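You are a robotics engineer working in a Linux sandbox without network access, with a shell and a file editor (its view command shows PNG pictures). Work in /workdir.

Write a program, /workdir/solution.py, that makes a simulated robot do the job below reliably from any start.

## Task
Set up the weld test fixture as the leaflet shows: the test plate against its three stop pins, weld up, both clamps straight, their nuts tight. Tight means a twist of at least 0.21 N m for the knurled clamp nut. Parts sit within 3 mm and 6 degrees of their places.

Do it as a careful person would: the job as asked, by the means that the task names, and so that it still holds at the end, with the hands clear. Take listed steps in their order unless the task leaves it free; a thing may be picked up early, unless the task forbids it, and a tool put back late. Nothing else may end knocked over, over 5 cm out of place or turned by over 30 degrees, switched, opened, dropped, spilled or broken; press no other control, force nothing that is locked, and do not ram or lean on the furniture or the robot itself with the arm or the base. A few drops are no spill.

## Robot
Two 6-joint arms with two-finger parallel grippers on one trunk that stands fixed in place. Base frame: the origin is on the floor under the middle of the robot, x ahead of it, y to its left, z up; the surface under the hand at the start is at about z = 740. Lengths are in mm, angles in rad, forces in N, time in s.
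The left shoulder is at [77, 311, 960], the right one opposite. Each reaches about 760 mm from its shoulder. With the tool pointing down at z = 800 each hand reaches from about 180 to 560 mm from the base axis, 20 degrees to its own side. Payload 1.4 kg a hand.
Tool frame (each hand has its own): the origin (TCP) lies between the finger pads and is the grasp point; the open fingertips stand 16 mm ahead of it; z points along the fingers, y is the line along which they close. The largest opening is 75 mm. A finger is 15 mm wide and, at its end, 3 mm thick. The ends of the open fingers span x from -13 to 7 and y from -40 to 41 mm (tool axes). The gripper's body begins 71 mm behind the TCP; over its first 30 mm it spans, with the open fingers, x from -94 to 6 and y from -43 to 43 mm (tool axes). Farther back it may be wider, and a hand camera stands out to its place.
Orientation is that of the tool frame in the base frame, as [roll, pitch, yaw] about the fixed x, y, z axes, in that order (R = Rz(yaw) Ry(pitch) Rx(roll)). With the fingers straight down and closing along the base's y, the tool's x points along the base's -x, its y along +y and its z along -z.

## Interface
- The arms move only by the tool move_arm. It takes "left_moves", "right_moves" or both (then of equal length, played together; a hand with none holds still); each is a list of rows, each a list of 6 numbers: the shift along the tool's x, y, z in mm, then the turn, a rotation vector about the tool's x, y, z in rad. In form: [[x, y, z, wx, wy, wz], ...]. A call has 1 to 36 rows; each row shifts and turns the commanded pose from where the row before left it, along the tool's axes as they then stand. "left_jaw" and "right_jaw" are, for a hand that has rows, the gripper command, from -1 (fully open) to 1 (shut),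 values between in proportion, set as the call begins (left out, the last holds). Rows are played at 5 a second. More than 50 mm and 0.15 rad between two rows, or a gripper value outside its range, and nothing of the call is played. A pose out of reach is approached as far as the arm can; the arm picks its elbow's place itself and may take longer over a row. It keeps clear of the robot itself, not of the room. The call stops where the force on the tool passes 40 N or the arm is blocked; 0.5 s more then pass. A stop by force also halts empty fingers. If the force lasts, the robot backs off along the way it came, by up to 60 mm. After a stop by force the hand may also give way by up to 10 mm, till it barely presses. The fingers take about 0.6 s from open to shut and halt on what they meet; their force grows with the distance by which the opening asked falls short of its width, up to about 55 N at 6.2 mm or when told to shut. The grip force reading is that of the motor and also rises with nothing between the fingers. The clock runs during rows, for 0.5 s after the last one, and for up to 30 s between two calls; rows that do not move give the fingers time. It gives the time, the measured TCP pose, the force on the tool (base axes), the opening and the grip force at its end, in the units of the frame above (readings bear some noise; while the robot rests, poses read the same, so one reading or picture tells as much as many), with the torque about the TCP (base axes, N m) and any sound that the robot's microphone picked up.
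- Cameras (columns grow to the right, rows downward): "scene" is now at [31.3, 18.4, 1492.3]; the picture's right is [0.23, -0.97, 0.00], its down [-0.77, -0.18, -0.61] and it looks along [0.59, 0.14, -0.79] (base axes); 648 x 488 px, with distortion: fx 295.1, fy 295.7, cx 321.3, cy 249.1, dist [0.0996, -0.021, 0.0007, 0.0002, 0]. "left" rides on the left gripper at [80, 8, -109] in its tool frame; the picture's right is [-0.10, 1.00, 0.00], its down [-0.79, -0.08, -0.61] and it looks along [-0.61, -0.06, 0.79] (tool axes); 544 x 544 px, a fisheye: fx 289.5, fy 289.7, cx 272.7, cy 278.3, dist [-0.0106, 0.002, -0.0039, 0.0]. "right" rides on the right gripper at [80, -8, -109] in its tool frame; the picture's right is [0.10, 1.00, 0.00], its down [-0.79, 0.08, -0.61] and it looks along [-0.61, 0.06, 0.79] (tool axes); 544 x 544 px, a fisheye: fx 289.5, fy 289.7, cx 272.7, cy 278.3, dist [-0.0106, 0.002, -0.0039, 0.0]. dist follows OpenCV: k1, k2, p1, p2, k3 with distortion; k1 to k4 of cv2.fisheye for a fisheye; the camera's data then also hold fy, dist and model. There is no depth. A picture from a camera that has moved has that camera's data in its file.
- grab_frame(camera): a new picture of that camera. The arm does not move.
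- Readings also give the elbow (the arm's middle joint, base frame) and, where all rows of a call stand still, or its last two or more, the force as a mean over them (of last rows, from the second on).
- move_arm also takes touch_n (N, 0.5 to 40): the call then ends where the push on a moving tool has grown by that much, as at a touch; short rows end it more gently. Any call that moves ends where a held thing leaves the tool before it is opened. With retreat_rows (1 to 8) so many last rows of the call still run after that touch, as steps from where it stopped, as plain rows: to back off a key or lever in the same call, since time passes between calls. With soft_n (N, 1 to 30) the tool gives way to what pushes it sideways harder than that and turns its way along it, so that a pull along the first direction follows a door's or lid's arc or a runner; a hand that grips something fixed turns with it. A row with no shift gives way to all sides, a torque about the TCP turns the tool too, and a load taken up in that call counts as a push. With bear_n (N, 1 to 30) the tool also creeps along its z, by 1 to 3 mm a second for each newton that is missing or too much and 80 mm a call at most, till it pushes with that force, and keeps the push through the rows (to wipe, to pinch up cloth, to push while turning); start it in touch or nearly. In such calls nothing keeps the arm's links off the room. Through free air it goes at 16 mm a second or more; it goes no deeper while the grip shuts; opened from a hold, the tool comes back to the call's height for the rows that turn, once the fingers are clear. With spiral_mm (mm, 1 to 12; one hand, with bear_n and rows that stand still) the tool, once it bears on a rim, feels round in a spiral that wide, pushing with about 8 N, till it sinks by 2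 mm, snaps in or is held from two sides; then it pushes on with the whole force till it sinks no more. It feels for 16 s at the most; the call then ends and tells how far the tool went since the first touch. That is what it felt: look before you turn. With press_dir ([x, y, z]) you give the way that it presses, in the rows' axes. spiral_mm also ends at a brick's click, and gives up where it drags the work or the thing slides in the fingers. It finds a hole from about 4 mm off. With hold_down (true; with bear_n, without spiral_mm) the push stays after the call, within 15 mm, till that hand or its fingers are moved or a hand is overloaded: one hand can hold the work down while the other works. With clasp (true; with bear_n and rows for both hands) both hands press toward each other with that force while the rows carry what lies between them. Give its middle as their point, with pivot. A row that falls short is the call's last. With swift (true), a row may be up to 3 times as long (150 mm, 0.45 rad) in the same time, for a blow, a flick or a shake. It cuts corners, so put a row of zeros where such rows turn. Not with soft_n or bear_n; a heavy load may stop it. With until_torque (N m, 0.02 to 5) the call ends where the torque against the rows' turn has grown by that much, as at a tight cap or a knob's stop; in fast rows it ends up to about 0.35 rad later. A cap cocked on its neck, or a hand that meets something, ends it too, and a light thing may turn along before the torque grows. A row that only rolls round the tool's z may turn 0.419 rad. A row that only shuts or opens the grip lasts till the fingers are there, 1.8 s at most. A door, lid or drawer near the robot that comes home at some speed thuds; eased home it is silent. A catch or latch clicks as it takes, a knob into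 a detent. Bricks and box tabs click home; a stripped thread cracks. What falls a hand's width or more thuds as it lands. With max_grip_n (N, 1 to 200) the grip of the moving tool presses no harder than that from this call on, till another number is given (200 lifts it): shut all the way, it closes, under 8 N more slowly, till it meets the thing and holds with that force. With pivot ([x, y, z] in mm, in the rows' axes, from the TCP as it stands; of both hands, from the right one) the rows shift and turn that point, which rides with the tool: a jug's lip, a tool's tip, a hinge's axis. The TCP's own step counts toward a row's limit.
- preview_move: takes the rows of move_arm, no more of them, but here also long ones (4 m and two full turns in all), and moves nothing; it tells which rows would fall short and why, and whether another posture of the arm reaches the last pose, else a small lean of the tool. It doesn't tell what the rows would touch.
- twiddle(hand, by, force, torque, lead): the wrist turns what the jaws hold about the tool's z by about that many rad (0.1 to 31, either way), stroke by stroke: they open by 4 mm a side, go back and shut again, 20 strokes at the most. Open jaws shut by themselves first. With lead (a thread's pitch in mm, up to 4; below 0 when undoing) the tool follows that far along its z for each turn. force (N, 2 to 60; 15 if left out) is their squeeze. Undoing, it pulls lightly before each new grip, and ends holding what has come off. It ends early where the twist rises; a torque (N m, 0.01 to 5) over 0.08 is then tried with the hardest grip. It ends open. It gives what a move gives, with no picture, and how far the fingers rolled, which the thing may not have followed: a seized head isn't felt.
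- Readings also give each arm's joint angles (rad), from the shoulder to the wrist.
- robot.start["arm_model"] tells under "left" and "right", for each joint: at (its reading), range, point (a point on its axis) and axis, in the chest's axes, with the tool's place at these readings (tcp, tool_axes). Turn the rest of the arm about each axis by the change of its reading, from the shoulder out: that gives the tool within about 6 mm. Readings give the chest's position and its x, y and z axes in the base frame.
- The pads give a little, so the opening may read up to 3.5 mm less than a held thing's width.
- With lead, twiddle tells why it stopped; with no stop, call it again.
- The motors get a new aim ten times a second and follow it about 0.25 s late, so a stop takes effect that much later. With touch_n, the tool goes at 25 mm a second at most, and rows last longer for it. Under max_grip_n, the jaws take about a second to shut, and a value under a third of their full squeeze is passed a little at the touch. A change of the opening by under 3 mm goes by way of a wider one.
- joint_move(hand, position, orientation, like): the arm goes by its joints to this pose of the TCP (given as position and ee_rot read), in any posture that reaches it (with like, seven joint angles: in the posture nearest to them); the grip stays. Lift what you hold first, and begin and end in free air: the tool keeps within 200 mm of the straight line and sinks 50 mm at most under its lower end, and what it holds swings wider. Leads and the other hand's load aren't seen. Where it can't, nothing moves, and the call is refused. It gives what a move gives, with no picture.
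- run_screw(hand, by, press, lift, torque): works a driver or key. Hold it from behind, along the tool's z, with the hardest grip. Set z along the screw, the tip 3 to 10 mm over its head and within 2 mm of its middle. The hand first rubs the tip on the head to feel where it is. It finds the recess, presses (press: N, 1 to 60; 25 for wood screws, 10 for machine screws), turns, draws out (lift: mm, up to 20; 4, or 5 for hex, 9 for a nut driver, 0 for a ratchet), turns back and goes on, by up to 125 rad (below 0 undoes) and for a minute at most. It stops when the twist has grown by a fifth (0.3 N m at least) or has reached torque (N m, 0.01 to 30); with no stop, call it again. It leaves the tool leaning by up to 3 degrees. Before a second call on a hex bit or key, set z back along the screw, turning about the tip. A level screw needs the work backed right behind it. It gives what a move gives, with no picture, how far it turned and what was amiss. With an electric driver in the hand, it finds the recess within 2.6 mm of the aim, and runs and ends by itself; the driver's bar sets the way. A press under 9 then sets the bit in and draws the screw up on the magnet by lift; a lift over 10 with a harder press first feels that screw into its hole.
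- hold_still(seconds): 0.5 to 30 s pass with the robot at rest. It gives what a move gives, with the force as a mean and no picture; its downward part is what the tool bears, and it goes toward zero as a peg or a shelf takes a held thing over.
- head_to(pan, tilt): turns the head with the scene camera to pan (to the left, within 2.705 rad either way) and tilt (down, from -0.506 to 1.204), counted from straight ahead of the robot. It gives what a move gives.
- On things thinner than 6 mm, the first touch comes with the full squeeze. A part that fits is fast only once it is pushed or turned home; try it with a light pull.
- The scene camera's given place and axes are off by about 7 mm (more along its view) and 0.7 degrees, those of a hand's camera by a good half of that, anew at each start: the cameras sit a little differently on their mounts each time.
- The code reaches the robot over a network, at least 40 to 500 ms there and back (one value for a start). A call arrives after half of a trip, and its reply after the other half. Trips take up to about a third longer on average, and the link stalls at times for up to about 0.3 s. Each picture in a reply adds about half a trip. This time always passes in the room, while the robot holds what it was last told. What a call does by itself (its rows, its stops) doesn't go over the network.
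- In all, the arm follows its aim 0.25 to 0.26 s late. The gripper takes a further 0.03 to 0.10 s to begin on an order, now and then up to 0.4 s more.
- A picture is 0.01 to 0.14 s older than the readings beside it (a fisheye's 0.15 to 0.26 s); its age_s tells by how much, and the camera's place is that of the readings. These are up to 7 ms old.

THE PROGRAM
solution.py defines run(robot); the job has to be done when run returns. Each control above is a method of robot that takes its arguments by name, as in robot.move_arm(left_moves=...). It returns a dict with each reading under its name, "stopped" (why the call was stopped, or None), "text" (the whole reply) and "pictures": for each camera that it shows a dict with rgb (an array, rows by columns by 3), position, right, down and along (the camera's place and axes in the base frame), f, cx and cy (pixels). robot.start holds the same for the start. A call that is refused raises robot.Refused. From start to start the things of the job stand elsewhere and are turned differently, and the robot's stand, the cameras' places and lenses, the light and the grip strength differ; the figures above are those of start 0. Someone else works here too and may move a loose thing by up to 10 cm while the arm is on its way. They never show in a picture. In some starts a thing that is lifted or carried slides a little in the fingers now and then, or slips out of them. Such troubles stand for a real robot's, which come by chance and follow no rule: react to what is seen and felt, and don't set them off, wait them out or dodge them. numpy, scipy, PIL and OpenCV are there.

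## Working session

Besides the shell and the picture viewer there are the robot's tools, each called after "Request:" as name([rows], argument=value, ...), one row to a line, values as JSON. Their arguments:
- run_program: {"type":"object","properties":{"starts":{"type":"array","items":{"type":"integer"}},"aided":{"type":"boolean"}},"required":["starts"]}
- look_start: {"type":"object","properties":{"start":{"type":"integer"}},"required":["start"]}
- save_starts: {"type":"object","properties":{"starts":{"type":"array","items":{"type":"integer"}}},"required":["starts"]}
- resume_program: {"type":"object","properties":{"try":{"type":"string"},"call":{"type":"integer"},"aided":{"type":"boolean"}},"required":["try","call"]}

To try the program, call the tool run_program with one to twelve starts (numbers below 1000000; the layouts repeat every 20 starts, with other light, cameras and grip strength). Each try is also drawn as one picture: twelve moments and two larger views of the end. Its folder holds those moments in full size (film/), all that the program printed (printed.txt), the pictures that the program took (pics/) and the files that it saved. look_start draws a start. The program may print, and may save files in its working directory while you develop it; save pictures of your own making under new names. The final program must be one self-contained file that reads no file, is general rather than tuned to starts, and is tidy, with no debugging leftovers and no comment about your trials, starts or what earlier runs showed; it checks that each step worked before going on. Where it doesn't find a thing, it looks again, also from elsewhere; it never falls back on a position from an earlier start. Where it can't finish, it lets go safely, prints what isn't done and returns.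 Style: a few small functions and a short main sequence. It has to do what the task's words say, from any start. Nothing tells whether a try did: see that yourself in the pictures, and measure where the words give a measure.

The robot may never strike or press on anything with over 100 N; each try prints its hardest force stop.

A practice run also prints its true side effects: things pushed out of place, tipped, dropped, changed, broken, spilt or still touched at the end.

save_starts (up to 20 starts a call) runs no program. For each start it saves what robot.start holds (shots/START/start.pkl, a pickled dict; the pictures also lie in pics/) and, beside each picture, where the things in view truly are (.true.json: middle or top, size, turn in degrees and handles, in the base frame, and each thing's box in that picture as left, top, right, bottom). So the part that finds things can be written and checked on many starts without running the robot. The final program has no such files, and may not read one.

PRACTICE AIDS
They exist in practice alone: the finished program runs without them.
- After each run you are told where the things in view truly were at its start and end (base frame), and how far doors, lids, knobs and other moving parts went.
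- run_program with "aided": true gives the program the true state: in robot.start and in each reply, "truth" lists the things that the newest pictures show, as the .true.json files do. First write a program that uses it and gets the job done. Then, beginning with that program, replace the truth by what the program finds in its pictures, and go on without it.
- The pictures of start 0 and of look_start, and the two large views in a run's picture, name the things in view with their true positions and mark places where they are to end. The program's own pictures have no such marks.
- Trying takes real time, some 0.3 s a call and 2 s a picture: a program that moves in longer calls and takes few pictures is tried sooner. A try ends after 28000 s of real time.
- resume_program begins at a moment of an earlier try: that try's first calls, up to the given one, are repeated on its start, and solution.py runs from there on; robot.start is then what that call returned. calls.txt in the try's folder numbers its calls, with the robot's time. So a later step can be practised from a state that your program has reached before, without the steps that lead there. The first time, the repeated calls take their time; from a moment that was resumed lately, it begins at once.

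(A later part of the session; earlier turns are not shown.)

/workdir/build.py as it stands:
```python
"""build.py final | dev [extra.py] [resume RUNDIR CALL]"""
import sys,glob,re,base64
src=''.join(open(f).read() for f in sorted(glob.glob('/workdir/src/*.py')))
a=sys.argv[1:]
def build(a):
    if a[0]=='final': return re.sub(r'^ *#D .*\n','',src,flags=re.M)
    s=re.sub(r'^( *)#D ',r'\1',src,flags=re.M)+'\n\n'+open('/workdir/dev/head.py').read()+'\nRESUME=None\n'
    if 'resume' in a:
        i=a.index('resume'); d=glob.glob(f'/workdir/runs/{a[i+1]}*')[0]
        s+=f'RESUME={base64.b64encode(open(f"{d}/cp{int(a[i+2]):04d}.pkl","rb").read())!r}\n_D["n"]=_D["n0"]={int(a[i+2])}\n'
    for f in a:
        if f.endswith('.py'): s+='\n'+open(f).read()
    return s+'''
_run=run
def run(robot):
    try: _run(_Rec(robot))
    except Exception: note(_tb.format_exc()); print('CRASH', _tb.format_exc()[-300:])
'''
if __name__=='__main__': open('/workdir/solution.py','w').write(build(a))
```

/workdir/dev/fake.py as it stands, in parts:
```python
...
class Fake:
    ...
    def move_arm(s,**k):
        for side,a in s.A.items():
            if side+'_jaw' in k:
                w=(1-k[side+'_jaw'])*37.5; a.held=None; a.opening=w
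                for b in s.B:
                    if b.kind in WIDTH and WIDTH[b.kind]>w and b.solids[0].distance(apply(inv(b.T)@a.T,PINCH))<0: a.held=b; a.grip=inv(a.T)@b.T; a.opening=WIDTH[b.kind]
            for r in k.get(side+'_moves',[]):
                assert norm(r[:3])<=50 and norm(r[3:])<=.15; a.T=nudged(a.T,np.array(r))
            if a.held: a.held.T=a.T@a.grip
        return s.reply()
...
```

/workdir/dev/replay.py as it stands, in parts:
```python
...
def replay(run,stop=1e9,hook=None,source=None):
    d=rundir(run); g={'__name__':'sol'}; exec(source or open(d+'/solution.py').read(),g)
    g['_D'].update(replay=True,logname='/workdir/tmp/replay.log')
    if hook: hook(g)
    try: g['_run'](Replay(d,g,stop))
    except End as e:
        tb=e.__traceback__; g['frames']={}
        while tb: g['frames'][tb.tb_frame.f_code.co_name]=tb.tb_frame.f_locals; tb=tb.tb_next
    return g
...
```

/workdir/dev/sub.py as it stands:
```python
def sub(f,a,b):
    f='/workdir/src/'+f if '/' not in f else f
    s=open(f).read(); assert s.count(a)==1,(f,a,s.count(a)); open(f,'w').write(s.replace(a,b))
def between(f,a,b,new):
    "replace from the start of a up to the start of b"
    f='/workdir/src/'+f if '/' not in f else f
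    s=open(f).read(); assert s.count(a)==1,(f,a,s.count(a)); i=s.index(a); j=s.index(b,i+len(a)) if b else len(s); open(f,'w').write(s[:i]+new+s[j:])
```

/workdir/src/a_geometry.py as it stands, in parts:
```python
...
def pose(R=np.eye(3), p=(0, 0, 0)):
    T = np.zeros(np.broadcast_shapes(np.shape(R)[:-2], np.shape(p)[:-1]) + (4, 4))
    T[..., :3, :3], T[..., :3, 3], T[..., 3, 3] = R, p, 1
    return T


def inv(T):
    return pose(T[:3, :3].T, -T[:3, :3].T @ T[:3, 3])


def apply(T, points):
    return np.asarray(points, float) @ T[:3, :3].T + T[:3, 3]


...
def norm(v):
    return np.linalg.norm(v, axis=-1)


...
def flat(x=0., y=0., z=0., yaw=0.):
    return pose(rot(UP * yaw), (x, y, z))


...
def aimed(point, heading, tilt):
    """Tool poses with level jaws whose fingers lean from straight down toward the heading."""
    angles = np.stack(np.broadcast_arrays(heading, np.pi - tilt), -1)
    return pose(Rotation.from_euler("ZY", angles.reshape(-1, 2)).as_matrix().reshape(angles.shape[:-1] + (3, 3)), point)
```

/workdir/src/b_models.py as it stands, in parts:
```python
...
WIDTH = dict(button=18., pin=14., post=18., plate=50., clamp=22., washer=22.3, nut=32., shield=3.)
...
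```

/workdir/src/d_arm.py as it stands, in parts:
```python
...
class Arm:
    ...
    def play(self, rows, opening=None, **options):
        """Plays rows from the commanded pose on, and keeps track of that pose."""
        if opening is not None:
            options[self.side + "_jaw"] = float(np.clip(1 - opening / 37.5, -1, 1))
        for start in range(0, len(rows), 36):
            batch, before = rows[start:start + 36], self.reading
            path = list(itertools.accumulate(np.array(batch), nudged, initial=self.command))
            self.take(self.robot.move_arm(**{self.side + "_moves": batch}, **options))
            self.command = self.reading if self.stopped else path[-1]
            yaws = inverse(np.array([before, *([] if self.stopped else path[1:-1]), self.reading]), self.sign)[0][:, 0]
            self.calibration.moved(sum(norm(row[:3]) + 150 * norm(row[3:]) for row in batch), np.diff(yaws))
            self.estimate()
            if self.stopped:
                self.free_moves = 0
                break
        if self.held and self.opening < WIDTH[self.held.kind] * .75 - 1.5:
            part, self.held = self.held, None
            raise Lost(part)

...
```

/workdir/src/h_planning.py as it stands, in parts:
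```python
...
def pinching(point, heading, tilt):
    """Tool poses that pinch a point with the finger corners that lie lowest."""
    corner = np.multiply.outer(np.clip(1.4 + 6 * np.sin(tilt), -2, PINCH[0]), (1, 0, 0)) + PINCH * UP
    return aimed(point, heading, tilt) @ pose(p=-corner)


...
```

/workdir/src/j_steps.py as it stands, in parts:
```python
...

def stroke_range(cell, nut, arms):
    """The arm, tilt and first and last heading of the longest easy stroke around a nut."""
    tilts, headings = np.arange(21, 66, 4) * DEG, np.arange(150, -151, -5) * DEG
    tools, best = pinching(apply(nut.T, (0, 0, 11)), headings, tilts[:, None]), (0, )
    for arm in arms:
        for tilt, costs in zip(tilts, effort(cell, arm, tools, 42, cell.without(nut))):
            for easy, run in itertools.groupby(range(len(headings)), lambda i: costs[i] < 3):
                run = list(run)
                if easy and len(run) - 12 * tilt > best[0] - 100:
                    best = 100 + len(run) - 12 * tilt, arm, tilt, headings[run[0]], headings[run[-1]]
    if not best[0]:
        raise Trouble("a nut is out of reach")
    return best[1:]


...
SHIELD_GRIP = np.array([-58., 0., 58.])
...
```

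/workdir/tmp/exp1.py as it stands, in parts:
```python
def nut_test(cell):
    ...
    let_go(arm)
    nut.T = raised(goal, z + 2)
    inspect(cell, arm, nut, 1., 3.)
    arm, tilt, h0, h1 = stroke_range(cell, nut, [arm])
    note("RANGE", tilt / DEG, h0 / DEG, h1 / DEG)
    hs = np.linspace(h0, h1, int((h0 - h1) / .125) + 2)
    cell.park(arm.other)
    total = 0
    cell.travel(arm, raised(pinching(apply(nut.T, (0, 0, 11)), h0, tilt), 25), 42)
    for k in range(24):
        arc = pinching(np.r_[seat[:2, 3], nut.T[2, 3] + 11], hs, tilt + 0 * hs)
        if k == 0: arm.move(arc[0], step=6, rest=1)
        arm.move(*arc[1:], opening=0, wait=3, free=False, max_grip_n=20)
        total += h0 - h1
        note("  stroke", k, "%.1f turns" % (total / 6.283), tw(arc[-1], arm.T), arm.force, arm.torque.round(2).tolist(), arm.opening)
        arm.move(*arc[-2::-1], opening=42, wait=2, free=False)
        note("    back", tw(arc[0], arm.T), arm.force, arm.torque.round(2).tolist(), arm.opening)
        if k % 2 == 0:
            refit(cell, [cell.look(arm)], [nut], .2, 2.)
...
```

```bash
cd /workdir && python3 - <<'E'
import sys; sys.path.insert(0,'dev')
from sub import *
sub('d_arm.py','WIDTH[self.held.kind] * .75 - 1.5','WIDTH[self.held.kind] * .75 - 2.5')
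sub('j_steps.py','pinching(apply(nut.T, (0, 0, 11)), headings, tilts[:, None])','around(nut.T, headings, tilts[:, None])')
sub('j_steps.py','def stroke_range(','''def around(nut_pose, heading, tilt):
    """Tool poses that have the nut's rim well between the pads."""
    return aimed(apply(nut_pose, (0, 0, 13)), heading, tilt) @ pose(p=(-1, 0, -8))


def stroke_range(''')
sub('j_steps.py','np.arange(21, 66, 4)','np.arange(21, 58, 4)')
sub('tmp/exp1.py','pinching(apply(nut.T, (0, 0, 11)), h0, tilt)','around(nut.T, h0, tilt)')
sub('tmp/exp1.py','pinching(np.r_[seat[:2, 3], nut.T[2, 3] + 11], hs, tilt + 0 * hs)','around(flat(*seat[:2, 3], nut.T[2, 3]), hs, tilt)')
sub('dev/fake.py',"                    if b.kind in WIDTH and WIDTH","                    if b.kind=='shield' and w==0 and norm(b.T[:3,3]-a.T[:3,3])<120: b.T=a.T@inv(pinching(SHIELD_GRIP,0,np.arccos(-a.T[2,2])))\n                    if b.kind in WIDTH and WIDTH")
E
timeout 550 python3 dev/fake.py 0 tmp/exp1.py; grep -v "look\|find" tmp/fake.log | cut -c1-150 | tail -24; python3 build.py dev tmp/exp1.py
```

```text
0   travel right [ 668.8 -303.1  880.1] top 880 merit 10.0
0   refit shield 0.94/26 [-3.4  0.4 -0.1  0.   0.   0.5] [ 698.5 -240.9  747.9]
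0   travel right [ 666. -303.  841.] top 880 merit 4.0
0   refit shield 1.00/25 [ 0.3  0.4 -0.2  0.  -0.   0. ] [ 698.7 -240.4  747.7]
0   at grasp [-0.1  0.1 -0.3  0.   0.   0. ] [0. 0. 0.]
0   closed [-0.1  0.2 -0.3  0.   0.   0. ] [0. 0. 0.] 3.0
0   lean [  0.   0.   0.   0. -20.  -0.]
0   travel right [658.6 -26.6 856. ] top 880 merit 4.0
0   watch 26 49 0.88
0   travel left [608.1  66.9 924.8] top 990 merit 10.0
0   measure shield 1.5 1.00/101 [ 0.   0.1  0.   0.   0.  -0.1]
0   measure shield 1.0 1.00/99 [ 0.  0. -0. -0.  0. -0.]
0   shield (1.5, -4, -2, 1.5) [ 1.2 -3.6 -2.2 -1.4  0.  -0.5] [0. 0. 0.]
0   measure shield 1.0 1.00/71 [ 0.  -0.1  0.1 -0.1 -0.1 -0. ]
0      seen [ 1.3 -3.9 -2.1 -1.5 -0.1 -0.6]
0   shield (-2, 3, -3, 1.5) [-2.2  3.1 -3.2 -1.4  0.  -0.5] [0. 0. 0.]
0   measure shield 1.0 1.00/68 [ 0.   0.  -0.1  0.1  0.   0. ]
0      seen [-2.4  3.6 -3.3 -1.3  0.1 -0.4]
0   shield (-1.5, 2, -5, 1) [-1.7  2.1 -5.2 -0.9  0.  -0.3] [0. 0. 0.]
0   measure shield 1.0 1.00/66 [-0. -0.  0.  0.  0.  0.]
0      seen [-1.5  1.7 -5.2 -0.9  0.1 -0.4]
0   upright 3.701925893379469 [686 -15 833] h68 t72
0   uprighted [-0.1  0.1 -0.3  0.   0.1 -0. ] [0. 0. 0.]
0   refit shield 0.43/39 [-7.3  1.5 -8.  -0.  -0.   1.1] [674.1  44.7 754. ]
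Traceback (most recent call last):
  File "/workdir/dev/fake.py", line 35, in <module>
    _run(Fake())
    ~~~~^^^^^^^^
  File "<string>", line 1517, in run
  File "<string>", line 1393, in set_shield
  File "<string>", line 1217, in inspect
Lost: the shield is not where it was
```

Request:
run_program(starts=[0,2,9,13])

```text
start 0: the program ran to its end; ended at 400 s after 167 calls; force stops 0; side effects: none; picture: runs/008_start0/film.png
truly, at the start (base frame, mm): rest button middle [488.0, 308.0, 763.0], turned -116.0 degrees; rest button middle [469.0, 270.0, 763.0], turned -116.0 degrees; rest button middle [451.0, 232.0, 763.0], turned -116.0 degrees; stop pin middle [432.0, 194.0, 767.0], turned -116.0 degrees; stop pin middle [533.0, 286.0, 767.0], turned -116.0 degrees; stop pin middle [514.0, 248.0, 767.0], turned -116.0 degrees; heel post middle [496.0, 210.0, 769.0], turned -116.0 degrees; heel post middle [477.0, 173.0, 769.0], turned -116.0 degrees; welded test plate middle [721.0, 295.0, 747.0], turned -53.0 degrees; strap clamp middle [493.0, -179.0, 746.0], turned -79.0 degrees; thick washer middle [429.0, -148.0, 744.0], turned -66.0 degrees; strap clamp middle [623.0, -184.0, 746.0], turned -88.0 degrees; thick washer middle [527.0, -283.0, 744.0], turned -57.0 degrees; spark shield middle [699.0, -240.0, 785.0], turned -106.0 degrees; knurled clamp nut middle [443.0, -269.0, 750.0], turned -21.0 degrees; knurled clamp nut middle [597.0, -296.0, 750.0], turned 3.0 degrees
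truly, at the end (base frame, mm): rest button middle [488.0, 308.0, 763.0], turned -116.0 degrees; rest button middle [469.0, 270.0, 763.0], turned -116.0 degrees; rest button middle [451.0, 232.0, 763.0], turned -116.0 degrees; stop pin middle [432.0, 194.0, 767.0], turned -116.0 degrees; stop pin middle [533.0, 286.0, 767.0], turned -116.0 degrees; stop pin middle [514.0, 248.0, 767.0], turned -116.0 degrees; heel post middle [496.0, 210.0, 769.0], turned -116.0 degrees; heel post middle [477.0, 173.0, 769.0], turned -116.0 degrees; welded test plate middle [721.0, 295.0, 747.0], turned -53.0 degrees; strap clamp middle [493.0, -179.0, 746.0], turned -79.0 degrees; thick washer middle [429.0, -148.0, 744.0], turned -66.0 degrees; strap clamp middle [623.0, -184.0, 746.0], turned -88.0 degrees; thick washer middle [527.0, -283.0, 744.0], turned -57.0 degrees; spark shield middle [686.0, 52.0, 806.0], turned -90.0 degrees; knurled clamp nut middle [616.0, -28.0, 819.0], turned -100.0 degrees; knurled clamp nut middle [597.0, -296.0, 750.0], turned 3.0 degrees
CRASH ^^^^^^^^^^^^^^^^^^^^^^^^^^^^^^^^^^^^^^^^^^^^^^^^^^^^^^^^^^^^^^^^^
  File "solution.py", line 1393, in set_shield
    inspect(cell, arm, part, 3., 5.)
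    ~~~~~~~^^^^^^^^^^^^^^^^^^^^^^^^^
  File "solution.py", line 1217, in inspect
    raise Lost(part)
<run_path>.Lost: the shield is not where it was

start 2: the program ran to its end; ended at 496 s after 172 calls; force stops 0; side effects: none; picture: runs/008_start2/film.png
truly, at the start (base frame, mm): rest button middle [395.0, 353.0, 763.0], turned -86.0 degrees; rest button middle [398.0, 311.0, 763.0], turned -86.0 degrees; rest button middle [400.0, 269.0, 763.0], turned -86.0 degrees; stop pin middle [403.0, 227.0, 767.0], turned -86.0 degrees; stop pin middle [445.0, 356.0, 767.0], turned -86.0 degrees; stop pin middle [447.0, 314.0, 767.0], turned -86.0 degrees; heel post middle [450.0, 272.0, 769.0], turned -86.0 degrees; heel post middle [453.0, 231.0, 769.0], turned -86.0 degrees; welded test plate middle [604.0, 208.0, 747.0], turned -86.0 degrees; strap clamp middle [382.0, -170.0, 746.0], turned -58.0 degrees; thick washer middle [572.0, -204.0, 744.0], turned -69.0 degrees; strap clamp middle [486.0, -231.0, 746.0], turned -76.0 degrees; thick washer middle [491.0, -309.0, 744.0], turned -97.0 degrees; spark shield middle [659.0, -274.0, 785.0], turned -64.0 degrees; knurled clamp nut middle [425.0, -350.0, 750.0], turned -31.0 degrees; knurled clamp nut middle [562.0, -368.0, 750.0], turned -13.0 degrees
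truly, at the end (base frame, mm): rest button middle [395.0, 353.0, 763.0], turned -86.0 degrees; rest button middle [398.0, 311.0, 763.0], turned -86.0 degrees; rest button middle [400.0, 269.0, 763.0], turned -86.0 degrees; stop pin middle [403.0, 227.0, 767.0], turned -86.0 degrees; stop pin middle [445.0, 356.0, 767.0], turned -86.0 degrees; stop pin middle [447.0, 314.0, 767.0], turned -86.0 degrees; heel post middle [450.0, 272.0, 769.0], turned -86.0 degrees; heel post middle [453.0, 231.0, 769.0], turned -86.0 degrees; welded test plate middle [604.0, 208.0, 747.0], turned -86.0 degrees; strap clamp middle [382.0, -170.0, 746.0], turned -58.0 degrees; thick washer middle [572.0, -204.0, 744.0], turned -69.0 degrees; strap clamp middle [486.0, -231.0, 746.0], turned -76.0 degrees; thick washer middle [491.0, -309.0, 744.0], turned -97.0 degrees; spark shield middle [633.0, 3.0, 806.0], turned 91.0 degrees; knurled clamp nut middle [566.0, -78.0, 818.0], turned -12.0 degrees; knurled clamp nut middle [562.0, -368.0, 750.0], turned -13.0 degrees
CRASH ^^^^^^^^^^^^^^^^^^^^^^^^^^^^^^^^^^^^^^^^^^^^^^^^^^^^^^^^^^^^^^^^^
  File "solution.py", line 1393, in set_shield
    inspect(cell, arm, part, 3., 5.)
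    ~~~~~~~^^^^^^^^^^^^^^^^^^^^^^^^^
  File "solution.py", line 1217, in inspect
    raise Lost(part)
<run_path>.Lost: the shield is not where it was

start 9: the program ran to its end; ended at 351 s after 220 calls; force stops 0; side effects: wf stop1 is still touched; picture: runs/008_start9/film.png
truly, at the start (base frame, mm): rest button middle [488.0, 262.0, 763.0], turned -109.0 degrees; rest button middle [475.0, 222.0, 763.0], turned -109.0 degrees; rest button middle [461.0, 183.0, 763.0], turned -109.0 degrees; stop pin middle [447.0, 143.0, 767.0], turned -109.0 degrees; stop pin middle [536.0, 246.0, 767.0], turned -109.0 degrees; stop pin middle [522.0, 206.0, 767.0], turned -109.0 degrees; heel post middle [508.0, 166.0, 769.0], turned -109.0 degrees; heel post middle [494.0, 127.0, 769.0], turned -109.0 degrees; welded test plate middle [649.0, 284.0, 747.0], turned -74.0 degrees; strap clamp middle [441.0, -153.0, 746.0], turned -95.0 degrees; thick washer middle [621.0, -205.0, 744.0], turned -109.0 degrees; strap clamp middle [490.0, -216.0, 746.0], turned -83.0 degrees; thick washer middle [621.0, -282.0, 744.0], turned -113.0 degrees; spark shield middle [737.0, -300.0, 785.0], turned -84.0 degrees; knurled clamp nut middle [479.0, -321.0, 750.0], turned -18.0 degrees; knurled clamp nut middle [555.0, -353.0, 750.0], turned -1.0 degrees
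truly, at the end (base frame, mm): rest button middle [607.0, 40.0, 763.0], turned -78.0 degrees; rest button middle [628.0, 0.0, 763.0], turned -133.0 degrees; rest button middle [607.0, -40.0, 763.0], turned -138.0 degrees; stop pin middle [447.0, 143.0, 767.0], turned -109.0 degrees; stop pin middle [656.0, 24.0, 781.0], turned -90.0 degrees; stop pin middle [649.0, -26.0, 767.0], turned -132.0 degrees; heel post middle [508.0, 166.0, 769.0], turned -109.0 degrees; heel post middle [494.0, 127.0, 769.0], turned -109.0 degrees; welded test plate middle [649.0, 284.0, 747.0], turned -74.0 degrees; strap clamp middle [441.0, -153.0, 746.0], turned -95.0 degrees; thick washer middle [621.0, -205.0, 744.0], turned -109.0 degrees; strap clamp middle [490.0, -216.0, 746.0], turned -83.0 degrees; thick washer middle [621.0, -282.0, 744.0], turned -113.0 degrees; spark shield middle [737.0, -300.0, 785.0], turned -84.0 degrees; knurled clamp nut middle [479.0, -321.0, 750.0], turned -18.0 degrees; knurled clamp nut middle [555.0, -353.0, 750.0], turned -1.0 degrees
CRASH  @ seat)
    ~~~~^^^^^^^^^^^^^^^^^^^^^^^^^^^^^^^^^^^
  File "solution.py", line 1254, in set_peg
    mate(cell, arm, goal, SHANK)
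    ~~~~^^^^^^^^^^^^^^^^^^^^^^^^
  File "solution.py", line 1211, in mate
    raise Trouble(f"the {part.kind} does not go in")
<run_path>.Trouble: the pin does not go in

start 13: the program ran to its end; ended at 71 s after 42 calls; force stops 0; side effects: none; picture: runs/008_start13/film.png
truly, at the start (base frame, mm): rest button middle [446.0, 308.0, 763.0], turned -99.0 degrees; rest button middle [439.0, 266.0, 763.0], turned -99.0 degrees; rest button middle [433.0, 225.0, 763.0], turned -99.0 degrees; stop pin middle [427.0, 183.0, 767.0], turned -99.0 degrees; stop pin middle [495.0, 300.0, 767.0], turned -99.0 degrees; stop pin middle [489.0, 259.0, 767.0], turned -99.0 degrees; heel post middle [482.0, 217.0, 769.0], turned -99.0 degrees; heel post middle [476.0, 176.0, 769.0], turned -99.0 degrees; welded test plate middle [680.0, 283.0, 747.0], turned -49.0 degrees; strap clamp middle [528.0, -113.0, 746.0], turned -50.0 degrees; thick washer middle [526.0, -182.0, 744.0], turned -104.0 degrees; strap clamp middle [610.0, -182.0, 746.0], turned -78.0 degrees; thick washer middle [586.0, -265.0, 744.0], turned -82.0 degrees; spark shield middle [713.0, -232.0, 785.0], turned -63.0 degrees; knurled clamp nut middle [461.0, -328.0, 750.0], turned -11.0 degrees; knurled clamp nut middle [532.0, -300.0, 750.0], turned -19.0 degrees
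truly, at the end (base frame, mm): rest button middle [446.0, 308.0, 763.0], turned -99.0 degrees; rest button middle [439.0, 266.0, 763.0], turned -99.0 degrees; rest button middle [433.0, 225.0, 763.0], turned -99.0 degrees; stop pin middle [427.0, 183.0, 767.0], turned -99.0 degrees; stop pin middle [495.0, 300.0, 767.0], turned -99.0 degrees; stop pin middle [489.0, 259.0, 767.0], turned -99.0 degrees; heel post middle [482.0, 217.0, 769.0], turned -99.0 degrees; heel post middle [476.0, 176.0, 769.0], turned -99.0 degrees; welded test plate middle [680.0, 283.0, 747.0], turned -49.0 degrees; strap clamp middle [528.0, -113.0, 746.0], turned -50.0 degrees; thick washer middle [526.0, -182.0, 744.0], turned -104.0 degrees; strap clamp middle [610.0, -182.0, 746.0], turned -78.0 degrees; thick washer middle [586.0, -265.0, 744.0], turned -82.0 degrees; spark shield middle [713.0, -232.0, 785.0], turned -63.0 degrees; knurled clamp nut middle [461.0, -328.0, 750.0], turned -11.0 degrees; knurled clamp nut middle [532.0, -300.0, 750.0], turned -19.0 degrees
CRASH oal = bring(cell, part, seat @ YAWS)
                ~~~~~^^^^^^^^^^^^^^^^^^^^^^^^^
  File "solution.py", line 1176, in bring
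    grip(cell, arm, part, hold)
    ~~~~^^^^^^^^^^^^^^^^^^^^^^^
  File "solution.py", line 1119, in grip
    raise Lost(part)
<run_path>.Lost: the button is not where it was
```

```bash
cd /workdir; grep -v "look\|find" runs/008_start0/log.txt | cut -c1-150 | sed -n '21,200p' | grep -v "back\|refit nut"
```

```text
38 CHECKPOINT survey
38   plan nut right take 0.1 on 0.1 direct 0.2 from [ 437 -278  751] h6 t45 to [611 -35 839] h30 t45 True
38   travel right [ 430.8 -278.8  829.4] top 990 merit 10.0
40   travel right [ 434.5 -277.1  781.7] top 828 merit 4.0
44   at grasp [-0.   0.2 -1.  -0.   0.2 -0.1] [-3.2  0.5  2.3]
45   closed [ 0.9 -0.3 -0.6 -0.   0.1 -0.2] [0.1 0.4 1.4] 30.8
46   travel right [606.3 -38.3 861.8] top 873 merit 0.7
47   watch 101 25 0.37
47   travel left [559.3  83.9 948.5] top 990 merit 10.0
50   measure nut 1.5 0.69/74 [-1.2 -1.2 -0.5 -0.5  0.9  0. ]
53   measure nut 0.7 0.69/73 [ 0.2  0.1 -0.1 -0.   0.   0. ]
54   nut down -3 [-0.4 -0.3 -3.1 -0.1  0.2 -0.1] [-5.5 -3.8  0. ] [0.01, 0.04, 0.02]
56   measure nut 0.7 0.66/68 [-0.1 -0.   0.  -0.   0.  -0. ]
56    seen [-0.7 -0.6 -2.  -0.1  0.2 -0.2]
57   nut down -8 [ 0.1 -0.6 -7.5 -0.2  0.2 -0.3] [-0.6 -0.4  0.6] [0.01, 0.08, 0.02]
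59   measure nut 0.7 0.71/76 [ 0.1  0.1 -0.  -0.   0.  -0. ]
59    seen [-0.7 -0.4 -6.9 -0.2  0.2 -0.2]
60   nut turned -8.937201660756955 [ -0.3   0.2  -9.1   0.1   0.1 -19.8] [ 2.3 -0.4 -0.9] [-0.04, 0.07, 0.14]
64 RANGE 57.0 75.0 -20.0
64   travel left [260. 460. 990.] top 990 merit 4.0
65   travel right [609.5 -41.3 859.9] top 880 merit 4.0
68   stroke 0 0.3 turns [-1.   0.4  0.4 -0.3  0.6  0.5] [-4.2 -3.4  2.6] [-0.09, 0.16, 0.02] 31.6
70     NUT [  0.2  -0.1 -11.3  -0.    0.   30. ]
71   stroke 1 0.5 turns [-2.4  1.7 -1.4 -0.2  0.8  0.6] [-9.  -6.3 -0.3] [0.12, 0.03, 0.1] 31.2
73   stroke 2 0.8 turns [-1.9  0.9 -0.5 -0.2  0.7  0.6] [1.1 0.9 2.4] [-0.03, 0.14, 0.06] 30.8
75     NUT [  0.2  -0.1 -11.3  -0.    0.   30. ]
76   stroke 3 1.1 turns [-0.4 -2.4 -1.  -0.3  1.2  0.2] [-10.2  -7.1   1.5] [0.12, 0.0, 0.1] 30.8
78   stroke 4 1.3 turns [-1.3  0.9 -0.7 -0.3  0.7  0.7] [-0.6 -0.1  2.8] [0.11, 0.14, 0.18] 30.8
80     NUT [  0.2  -0.1 -11.3  -0.    0.   30. ]
81   stroke 5 1.6 turns [-0.6 -1.4 -0.8 -0.2  1.   0.6] [-8.5 -5.3  3.3] [0.11, 0.21, 0.12] 30.8
83   stroke 6 1.8 turns [-0.6 -1.6 -1.3  0.   1.5  0.2] [6.8 6.4 1.4] [0.04, 0.13, 0.09] 30.8
85     NUT [  0.2  -0.1 -11.3  -0.    0.   30. ]
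86   stroke 7 2.1 turns [-0.4 -2.  -1.5 -0.4  1.2  0.2] [0.9 2.4 4.6] [0.07, 0.14, 0.1] 30.8
88   stroke 8 2.4 turns [ 0.3 -1.9 -0.5 -0.2  1.   0.7] [7.  6.2 1. ] [-0.02, 0.2, 0.08] 30.8
90     NUT [  0.2  -0.1 -11.3  -0.    0.   30. ]
91   stroke 9 2.6 turns [-0.8 -1.7 -3.  -0.1  1.7  0.5] [-7.3 -6.1  0.6] [0.17, -0.02, 0.09] 30.8
93   stroke 10 2.9 turns [ 0.4 -2.1 -0.3 -0.3  1.1  0.4] [-3.7 -0.8  4.3] [0.08, 0.16, 0.13] 30.4
95     NUT [  0.2  -0.1 -11.3  -0.    0.   30. ]
96   stroke 11 3.2 turns [-0.5 -2.3 -1.7 -0.4  1.4  0.2] [-4.4 -2.3  3.5] [0.16, 0.13, 0.14] 30.8
98   stroke 12 3.4 turns [-0.1 -1.7 -2.5 -0.1  1.6  0.6] [-11.7  -7.1   2.3] [0.07, 0.27, 0.13] 30.8
100     NUT [  0.2  -0.1 -11.3  -0.    0.   30. ]
101   stroke 13 3.7 turns [-1.4 -2.5 -2.7 -0.5  2.1  0.6] [-3.5  0.8  5.4] [0.15, 0.16, 0.1] 30.8
103   stroke 14 4.0 turns [ 0.3 -2.  -1.4 -0.4  1.6  0.5] [-14.1  -9.2   2.8] [0.13, -0.15, 0.12] 30.4
105     NUT [  0.2  -0.1 -11.3  -0.    0.   30. ]
106   stroke 15 4.2 turns [-0.  -2.1 -0.8 -0.6  1.2  0.4] [3.5 6.5 3.8] [0.13, 0.19, 0.08] 30.8
108   stroke 16 4.5 turns [ 0.4 -2.3 -0.9 -0.6  1.2  0.9] [-11.6  -7.9   2.2] [0.17, 0.0, 0.08] 30.8
110     NUT [  0.2  -0.1 -11.3  -0.    0.   30. ]
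111   stroke 17 4.8 turns [-0.3 -2.4 -0.5 -0.4  1.7  0.9] [4.6 8.5 3.7] [0.05, 0.19, 0.1] 30.8
113   stroke 18 5.0 turns [-1.2 -2.5 -1.7 -0.7  2.1  0.9] [-2.9  1.8  6. ] [0.11, 0.17, 0.1] 30.8
115     NUT [  0.2  -0.1 -11.3  -0.    0.   30. ]
116   stroke 19 5.3 turns [-0.6 -2.3 -1.7 -0.6  2.1  1.2] [-1.1  5.4  5.6] [0.12, 0.16, 0.09] 30.8
118   stroke 20 5.5 turns [ 9.8 -3.   7.4  0.3 -1.2 -0.3] [8.8 6.6 3.1] [-0.02, 0.05, 0.09] 0.0
120     NUT [  0.2  -0.1 -11.3  -0.    0.   30. ]
121   stroke 21 5.8 turns [ 0.4 -2.5 -0.8 -0.5  1.8  0.8] [5.4 9.4 1.9] [0.03, 0.2, 0.04] 30.8
123   stroke 22 6.1 turns [ 9.  -3.5  7.2  0.2 -0.9 -0. ] [2.  0.9 3.7] [0.01, 0.04, 0.05] 0.4
125     NUT [  0.2  -0.1 -11.3  -0.    0.   30. ]
126   stroke 23 6.3 turns [ 8.4 -2.5  5.8  0.3 -0.4  0.2] [-1.  -0.2  4.4] [0.0, 0.0, 0.09] 0.4
128 CHECKPOINT nut
128   shield plan 1.6635620895557375 28.174641891172406 turn -11.0 [ 668 -301  806] h62 t75 [656 -15 827] h83 t77
128   travel right [ 662.4 -311.7  879.5] top 879 merit 4.0
130   refit shield 0.53/15 [-3.8  3.2 -0.3 -0.  -0.   0.8] [ 695.  -247.9  747.7]
130   travel right [ 659.5 -309.1  840.1] top 881 merit 4.0
132   refit shield 0.53/14 [-0.2 -0.7  1.2 -0.  -0.  -0.1] [ 694.8 -248.6  748.8]
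136   at grasp [ 1.4 -0.4  1.9 -0.1 -0.5  0.1] [ 0.  -0.3  0.8]
137   closed [ 2.9 -1.   1.1 -0.3 -1.1 -0. ] [ 4.  -0.8 -1.1] 2.3
141   lean [  0.    0.    0.    0.1 -26.    0. ]
141   travel right [652.3 -27.4 852.7] top 880 merit 4.0
142   watch 25 52 0.88
142   travel left [592.1  67.6 898.4] top 990 merit 10.0
145   measure shield 1.5 0.78/75 [ 1.4 -0.9 -2.  -0.7 -0.8 -0.5]
148   measure shield 1.0 0.29/28 [-1.   4.1  1.7  1.   0.1  0.5]
148   measure shield 5 0.31/29 [-0.7  3.8 -0.5  0.5  1.   0.4]
149   shield (1.5, -4, -2, 1.5) [ 3.1 -3.2  1.5 -1.2 -0.2 -0.8] [4.6 1.3 1.8]
151   measure shield 1.0 0.59/54 [-3.2 -1.6 -1.5  0.   0.7  0. ]
151   measure shield 5 0.61/46 [-0.5 -3.2 -3.4 -0.4  1.1 -1.2]
151      seen [-2.5 -5.   0.6 -1.2  0.5 -0.7]
152   shield (-2, 3, -3, 1.5) [-0.3  3.3 -2.4 -1.3 -0.2 -0.5] [10.4  3.1 -2.4]
154   measure shield 1.0 0.62/58 [-0.3  0.8  1.1 -0.   0.3  0.1]
154   measure shield 5 0.69/65 [-3.4  2.3  3.6  0.7 -0.2  1.4]
154      seen [-1.1  4.3  1.7 -1.1 -0.7 -0.4]
155   shield (-1.5, 2, -5, 1) [-1.1  2.6 -4.9 -0.8  0.  -0.1] [-11.7  -2.    2.4]
157   measure shield 1.0 0.62/56 [ 0.5  0.1 -0.   0.  -0.2 -0.2]
157   measure shield 5 0.63/43 [ 3.8 -1.2 -2.  -0.4 -0.2 -1.1]
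157      seen [-0.9  3.6  0.2 -0.5 -1.1 -0.1]
160   upright 5.064828015295024 [686 -15 833] h62 t77
161   uprighted [ 1.2  0.7  1.5  0.2 -0.8  0.4] [-1.7 -1.4  0.6]
167   refit shield 0.30/26 [0.  2.4 0.3 0.  0.  0.1] [681.3  45.3 762.3]
  File "solution.py", line 1524, in run
    try: _run(_Rec(robot))
         ~~~~^^^^^^^^^^^^^
  File "solution.py", line 1517, in run
    set_shield(cell, next(b for b in cell.things if b.kind == "shield"), cell.fixture.T @ flat(SLOT_X, 0, 0, np.pi / 2))
    ~~~~~~~~~~^^^^^^^^^^^^^^^^^^^^^^^^^^^^^^^^^^^^^^^^^^^^^^^^^^^^^^^^^^^^^^^^^^^^^^^^^^^^^^^^^^^^^^^^^^^^^^^^^^^^^^^^^^
  File "solution.py", line 1393, in set_shield
    inspect(cell, arm, part, 3., 5.)
    ~~~~~~~^^^^^^^^^^^^^^^^^^^^^^^^^
  File "solution.py", line 1217, in inspect
    raise Lost(part)
<run_path>.Lost: the shield is not where it was
```

View /workdir/runs/008_start0/film.png

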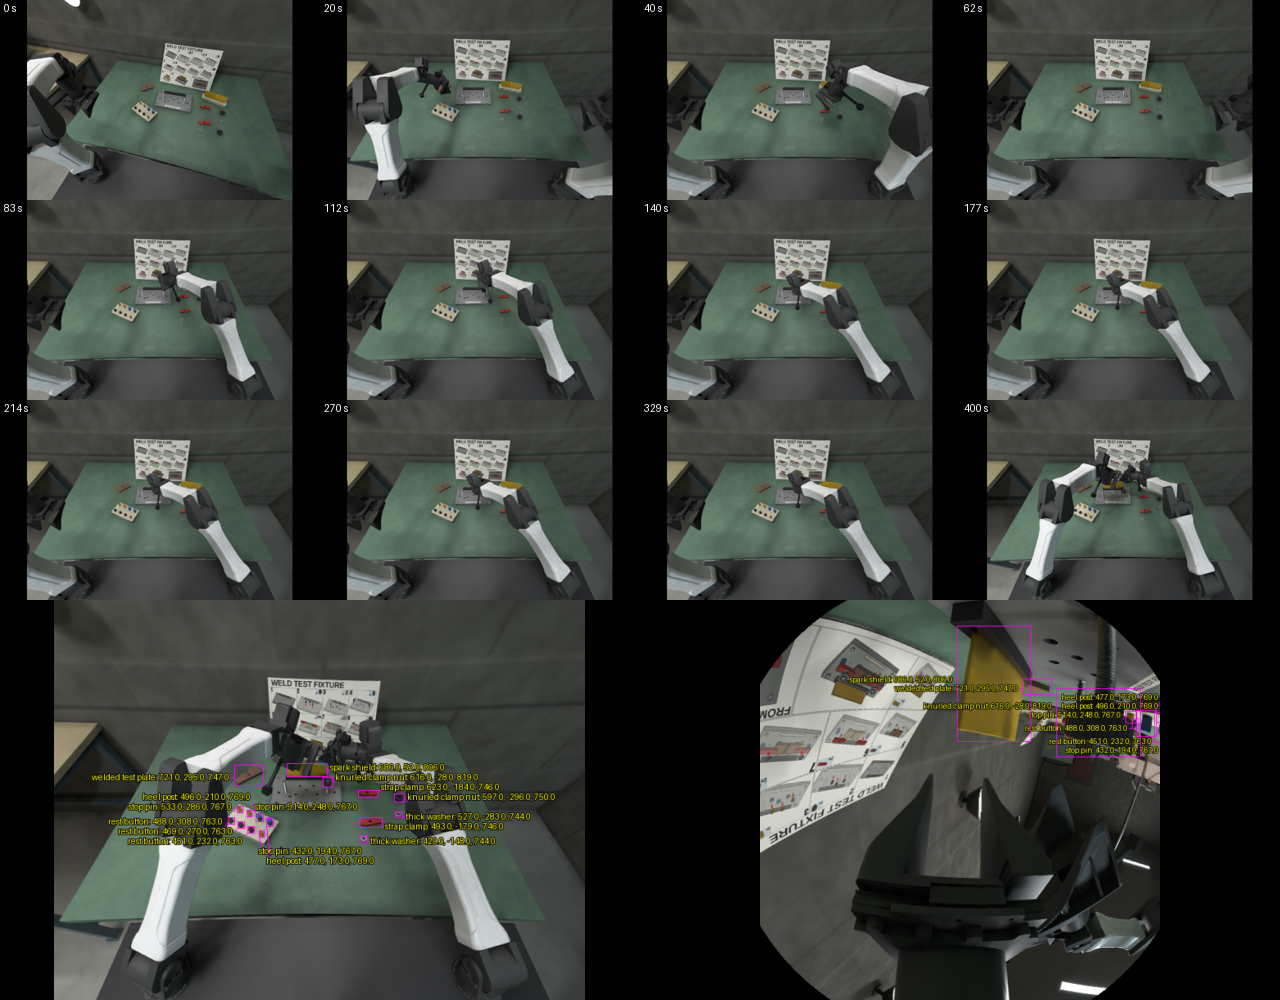

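```bash
cd /workdir && rm -f tmp/a.png; python3 dev/replay.py 008_start0 143 170; grep -v "look\|find" runs/008_start2/log.txt | cut -c1-150 | sed -n '21,200p' | grep -v "back\|NUT\|~~\|File" | head -90
```

```text
35   travel right [ 403.6 -305.8  892. ] top 892 merit 10.0
37   travel right [ 260. -460.  990.] top 990 merit 10.0
40 CHECKPOINT survey
40   plan nut right take 0.1 on 0.0 direct 0.1 from [ 411 -357  751] h-12 t33 to [555 -85 839] h24 t33 True
40   travel right [ 407.6 -355.9  830.3] top 990 merit 10.0
42   refit nut 0.93/93 [ 2.9  0.9 -1.5  0.   0.  -0. ] [ 414.2 -355.7  738.5]
42   travel right [ 410.5 -355.   781.9] top 830 merit 4.0
44   refit nut 0.86/89 [-0.1 -0.3  0.7 -0.  -0.  -0. ] [ 414.1 -356.   739.1]
48   at grasp [ 0.5  0.8  0.1  0.2 -0.2  0. ] [ 2.8  0.5 -2. ]
49   closed [ 0.   0.9 -0.1  0.2 -0.1  0. ] [-0.6  0.5  0.3] 30.6
50   travel right [551.5 -85.9 863.1] top 892 merit 4.0
51   watch 126 20 0.37
51   travel left [538.2  32.1 973.5] top 990 merit 10.0
54   measure nut 1.5 0.78/77 [-2.2 -0.   2.  -0.   0.4 -0. ]
57   measure nut 0.7 0.70/63 [ 0.2 -0.  -0.1  0.1 -0.  -0. ]
58   nut down -3 [-0.7  0.5 -2.3 -0.  -0.  -0.1] [3.5 1.8 0.7] [-0.01, 0.05, 0.05]
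60   measure nut 0.7 0.68/58 [ 0.1 -0.   0.1  0.  -0.  -0. ]
60    seen [-0.6 -0.9 -2.8 -0.  -0.  -0.2]
61   nut down -8 [ 0.1 -0.6 -7.1 -0.   0.1 -0.1] [-5.4 -2.5 -0.2] [-0.01, -0.02, -0.02]
63   measure nut 0.7 0.74/61 [ 0.2  0.   0.1  0.  -0.1  0. ]
63    seen [-0.2 -0.8 -7.5 -0.  -0.  -0.1]
64   nut turned -9.529078753615408 [ -0.5   0.1  -9.5   0.2   0.1 -19.7] [-9.8 -5.9 -1.1] [0.07, -0.02, 0.06]
68   refit nut 0.85/145 [ 0.2  0.  -3.9 -0.   0.  -0. ] [555.7 -85.1 816.6]
68 RANGE 41.0 85.0 -40.0
68   travel left [260. 460. 990.] top 990 merit 4.0
69   travel right [555.3 -89.6 861.3] top 880 merit 4.0
72   stroke 0 0.3 turns [-0.5  0.3  0.6 -0.2  0.5  0.2] [-8.3 -7.   2.4] [0.11, -0.03, 0.11] 31.2
74   refit nut 0.66/65 [ 0.   0.1 -0.4 -0.   0.   0. ] [555.7 -85.  816.2]
75   stroke 1 0.7 turns [-0.5  0.2  0.1  0.1  0.3  0.7] [-9.4 -6.5  0.2] [-0.07, 0.18, 0.15] 30.8
77   stroke 2 1.0 turns [0.  0.3 0.2 0.2 0.1 0.6] [-9.6 -8.2 -0.8] [0.1, -0.03, 0.06] 30.8
79   refit nut 0.61/60 [ 0.   0.1 -1.1 -0.   0.   0. ] [555.7 -84.9 815.1]
80   stroke 3 1.4 turns [-0.   0.9  0.4  0.2  0.3  0.7] [-10.9  -9.   -0.4] [0.01, 0.12, 0.11] 30.9
82   stroke 4 1.7 turns [-0.7  1.  -1.1  0.6  0.5  0.7] [-5.  -3.3  0. ] [-0.1, 0.14, 0.09] 31.2
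84   refit nut 0.63/62 [-0.1  0.1 -1.  -0.   0.  -0. ] [555.6 -84.7 814.1]
85   stroke 5 2.1 turns [-0.4  1.   1.5  0.   0.6  0.2] [-4.9 -4.9  1.5] [0.07, 0.02, 0.06] 31.5
87   stroke 6 2.4 turns [-0.   0.5  1.3  0.   0.1  0.4] [ 9.9  5.8 -0.1] [-0.12, 0.26, 0.06] 31.5
89   refit nut 0.70/69 [-0.   0.1 -1.  -0.   0.  -0. ] [555.6 -84.7 813.1]
90   stroke 7 2.8 turns [ 0.   0.4  0.6 -0.1  0.   0.9] [-11.3  -8.1   0.3] [0.0, -0.02, 0.09] 31.5
92   stroke 8 3.1 turns [-0.1  1.5 -0.1  0.3  0.   0.1] [10.9  6.7  0. ] [-0.19, 0.28, -0.05] 31.5
94   refit nut 0.66/65 [-0.   0.  -1.1 -0.  -0.  -0. ] [555.6 -84.6 812. ]
95   stroke 9 3.5 turns [-0.7  1.7  0.1 -0.   0.1  0.8] [-10.1  -7.9  -1. ] [-0.02, 0.1, 0.09] 30.9
97   stroke 10 3.8 turns [-0.1  1.4  0.5 -0.1  0.1  0.7] [11.   7.2  0.7] [-0.11, 0.27, 0.06] 30.8
99   refit nut 0.63/62 [ 0. -0. -1. -0.  0.  0.] [555.6 -84.7 811. ]
100   stroke 11 4.2 turns [-0.1  1.3  1.  -0.3 -0.   0.6] [-9.  -6.6 -0.7] [-0.02, 0.08, 0.1] 30.9
102   stroke 12 4.5 turns [-0.   1.4 -0.9  0.1  0.1  0.2] [-10.4  -8.1   0. ] [0.12, 0.02, 0.07] 31.2
104   refit nut 0.65/65 [-0.   0.1 -1.1 -0.  -0.   0. ] [555.6 -84.6 809.9]
105   stroke 13 4.9 turns [ 0.3  0.9 -0.3 -0.1 -0.   0.7] [-6.8 -5.  -0.5] [-0.11, 0.12, 0.06] 31.3
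107   stroke 14 5.2 turns [ 0.7  0.8 -0.4 -0.1 -0.2  0.5] [-6.9 -6.4 -2.1] [-0.12, 0.1, 0.04] 31.5
109   refit nut 0.59/58 [ 0.1  0.1 -1.1 -0.   0.  -0. ] [555.7 -84.5 808.8]
110   stroke 15 5.6 turns [ 0.4  0.8  0.5 -0.2  0.   0.7] [-6.2 -6.3 -0.3] [-0.11, 0.15, 0.07] 31.5
112   stroke 16 5.9 turns [ 0.6  0.8  0.7 -0.4 -0.2  0.4] [-8.1 -7.3 -0.6] [0.0, 0.08, 0.05] 31.2
114   refit nut 0.64/63 [-0.  0. -1. -0.  0.  0.] [555.6 -84.5 807.8]
115   stroke 17 6.3 turns [-0.4  1.4  0.8 -0.6  0.4  1.1] [-8.4 -7.9  0.8] [0.12, -0.02, 0.37] 31.5
117   stroke 18 6.6 turns [-0.6  1.7  0.6 -0.5  0.7  1.1] [-0.7 -1.7  2. ] [0.02, 0.13, 0.33] 31.5
119   refit nut 0.64/63 [ 0.   0.  -0.2 -0.   0.   0. ] [555.7 -84.5 807.6]
120   stroke 19 6.9 turns [-2.   2.   0.5 -0.3  0.8  1.3] [-8.1 -7.4  0.8] [0.07, -0.02, 0.28] 31.6
122   stroke 20 7.3 turns [-1.   2.3  0.  -0.4  0.3  1.3] [-9.1 -8.9 -0.1] [0.06, 0.0, 0.42] 31.5
124   refit nut 0.58/54 [-0.  0. -0. -0. -0. -0.] [555.7 -84.4 807.6]
125   stroke 21 7.6 turns [-2.8  4.5  0.7 -0.4  0.5  1.6] [-10.2  -8.5  -0.3] [0.11, 0.04, 0.38] 31.5
127   stroke 22 8.0 turns [-3.8  5.3 -0.2 -0.1  1.   1.5] [ 2.5  0.2 -0.6] [0.04, 0.11, 0.3] 31.6
129   refit nut 0.69/65 [-0.  0. -0. -0.  0.  0.] [555.6 -84.4 807.6]
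130   stroke 23 8.3 turns [-1.5  2.2  0.2 -0.3  0.5  1.2] [9.  6.  1.6] [0.06, 0.11, 0.26] 31.5
132 CHECKPOINT nut
132   shield plan 0.9691308940567122 3.5503263463364423 turn 9.0 [ 616 -241  806] h-56 t60 [612 -66 831] h82 t61
132   travel right [ 610.4 -233.4  882.3] top 882 merit -4.9
134   refit shield 0.59/20 [-3.9  5.  -1.5  0.  -0.  -0.2] [ 647.4 -282.7  746.5]
134   travel right [ 606.7 -228.3  841.9] top 882 merit 3.7
136   refit shield 0.63/22 [ 0.8  0.5  0.9  0.  -0.   0. ] [ 648.2 -282.2  747.4]
140   at grasp [-0.4  1.4 -0.3  0.1 -0.1 -0.2] [-4.6 -2.3  1.2]
141   closed [ 1.7  1.1 -0.5  0.4 -0.9 -0.4] [-1.6 -0.1  0.2] 2.3
145   lean [  0.    0.    0.   -0.1 -14.    0. ]
145   travel right [609.4 -75.2 860.3] top 920 merit -12.9
147   watch 3 66 0.92
147   travel left [554.6  51.8 895.9] top 990 merit 10.0
150   measure shield 1.5 0.73/68 [-0.1 -0.2  1.4 -0.8 -0.3  0.1]
153   measure shield 1.0 0.77/72 [-0.1 -0.3 -0.3 -0.3  0.   0. ]
154   shield (1.5, -4, -2, 1.5) [ 2.9 -1.3  2.5 -0.7 -0.6 -0.2] [12.5  0.4  0. ]
156   measure shield 1.0 0.79/74 [ 0.1 -0.2 -0.2  0.2  0.1 -0. ]
156      seen [ 3.3 -2.6  1.  -0.5 -0.7 -0.3]
157   shield (-2, 3, -3, 1.5) [ 1.   7.4  2.4 -0.4 -1.2  0.2] [13.2  1.1 -1.3]
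159   measure shield 1.0 0.81/77 [ 0.3  0.1  0.6  0.3 -0.4 -0.1]
159      seen [ 1.5  5.9  1.3 -0.1 -1.7  0. ]
160   shield (-1.5, 2, -5, 1) [ 1.1  6.8  1.6  0.1 -1.2  0.1] [-5.9 -1.2  1. ]
162   measure shield 1.0 0.79/73 [-0.1  0.2  0.1 -0.1 -0.2 -0. ]
162      seen [ 1.1  5.8  1.3 -0.1 -1.5  0.1]
165   upright 2.913576065305294 [631 -66 833] h72 t61
166   uprighted [-0.  -0.8 -1.2 -0.2 -0.  -0.3] [ 7.6  0.7 -0.5]
172   refit shield 0.23/18 [-3.5  2.   2.3  0.  -0.  -0.3] [623.2  -5.7 764.3]
    try: _run(_Rec(robot))
    set_shield(cell, next(b for b in cell.things if b.kind == "shield"), cell.fixture.T @ flat(SLOT_X, 0, 0, np.pi / 2))Traceback (most recent call last):
  File "/workdir/dev/replay.py", line 57, in <module>
    replay(sys.argv[1],hi,hook); sheet(ims[:16])
    ~~~~~~^^^^^^^^^^^^^^^^^^^^^
  File "/workdir/dev/replay.py", line 34, in replay
    try: g['_run'](Replay(d,g,stop))
         ~~~~~~~~~^^^^^^^^^^^^^^^^^^
  File "<string>", line 1517, in run
  File "<string>", line 1393, in set_shield
  File "<string>", line 1217, in inspect
sol.Lost: the shield is not where it was
```

View /workdir/tmp/a.png

```text
The path /workdir/tmp/a.png does not exist. Please provide a valid path.
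```

```bash
cd /workdir && sed -i 's/    except End as e:/    except (End,Exception) as e:/' dev/replay.py && rm -f tmp/a.png; python3 dev/replay.py 008_start0 143 170; cp tmp/a.png tmp/b.png; python3 dev/replay.py 008_start0 39 90
```

```text
(no output)
```

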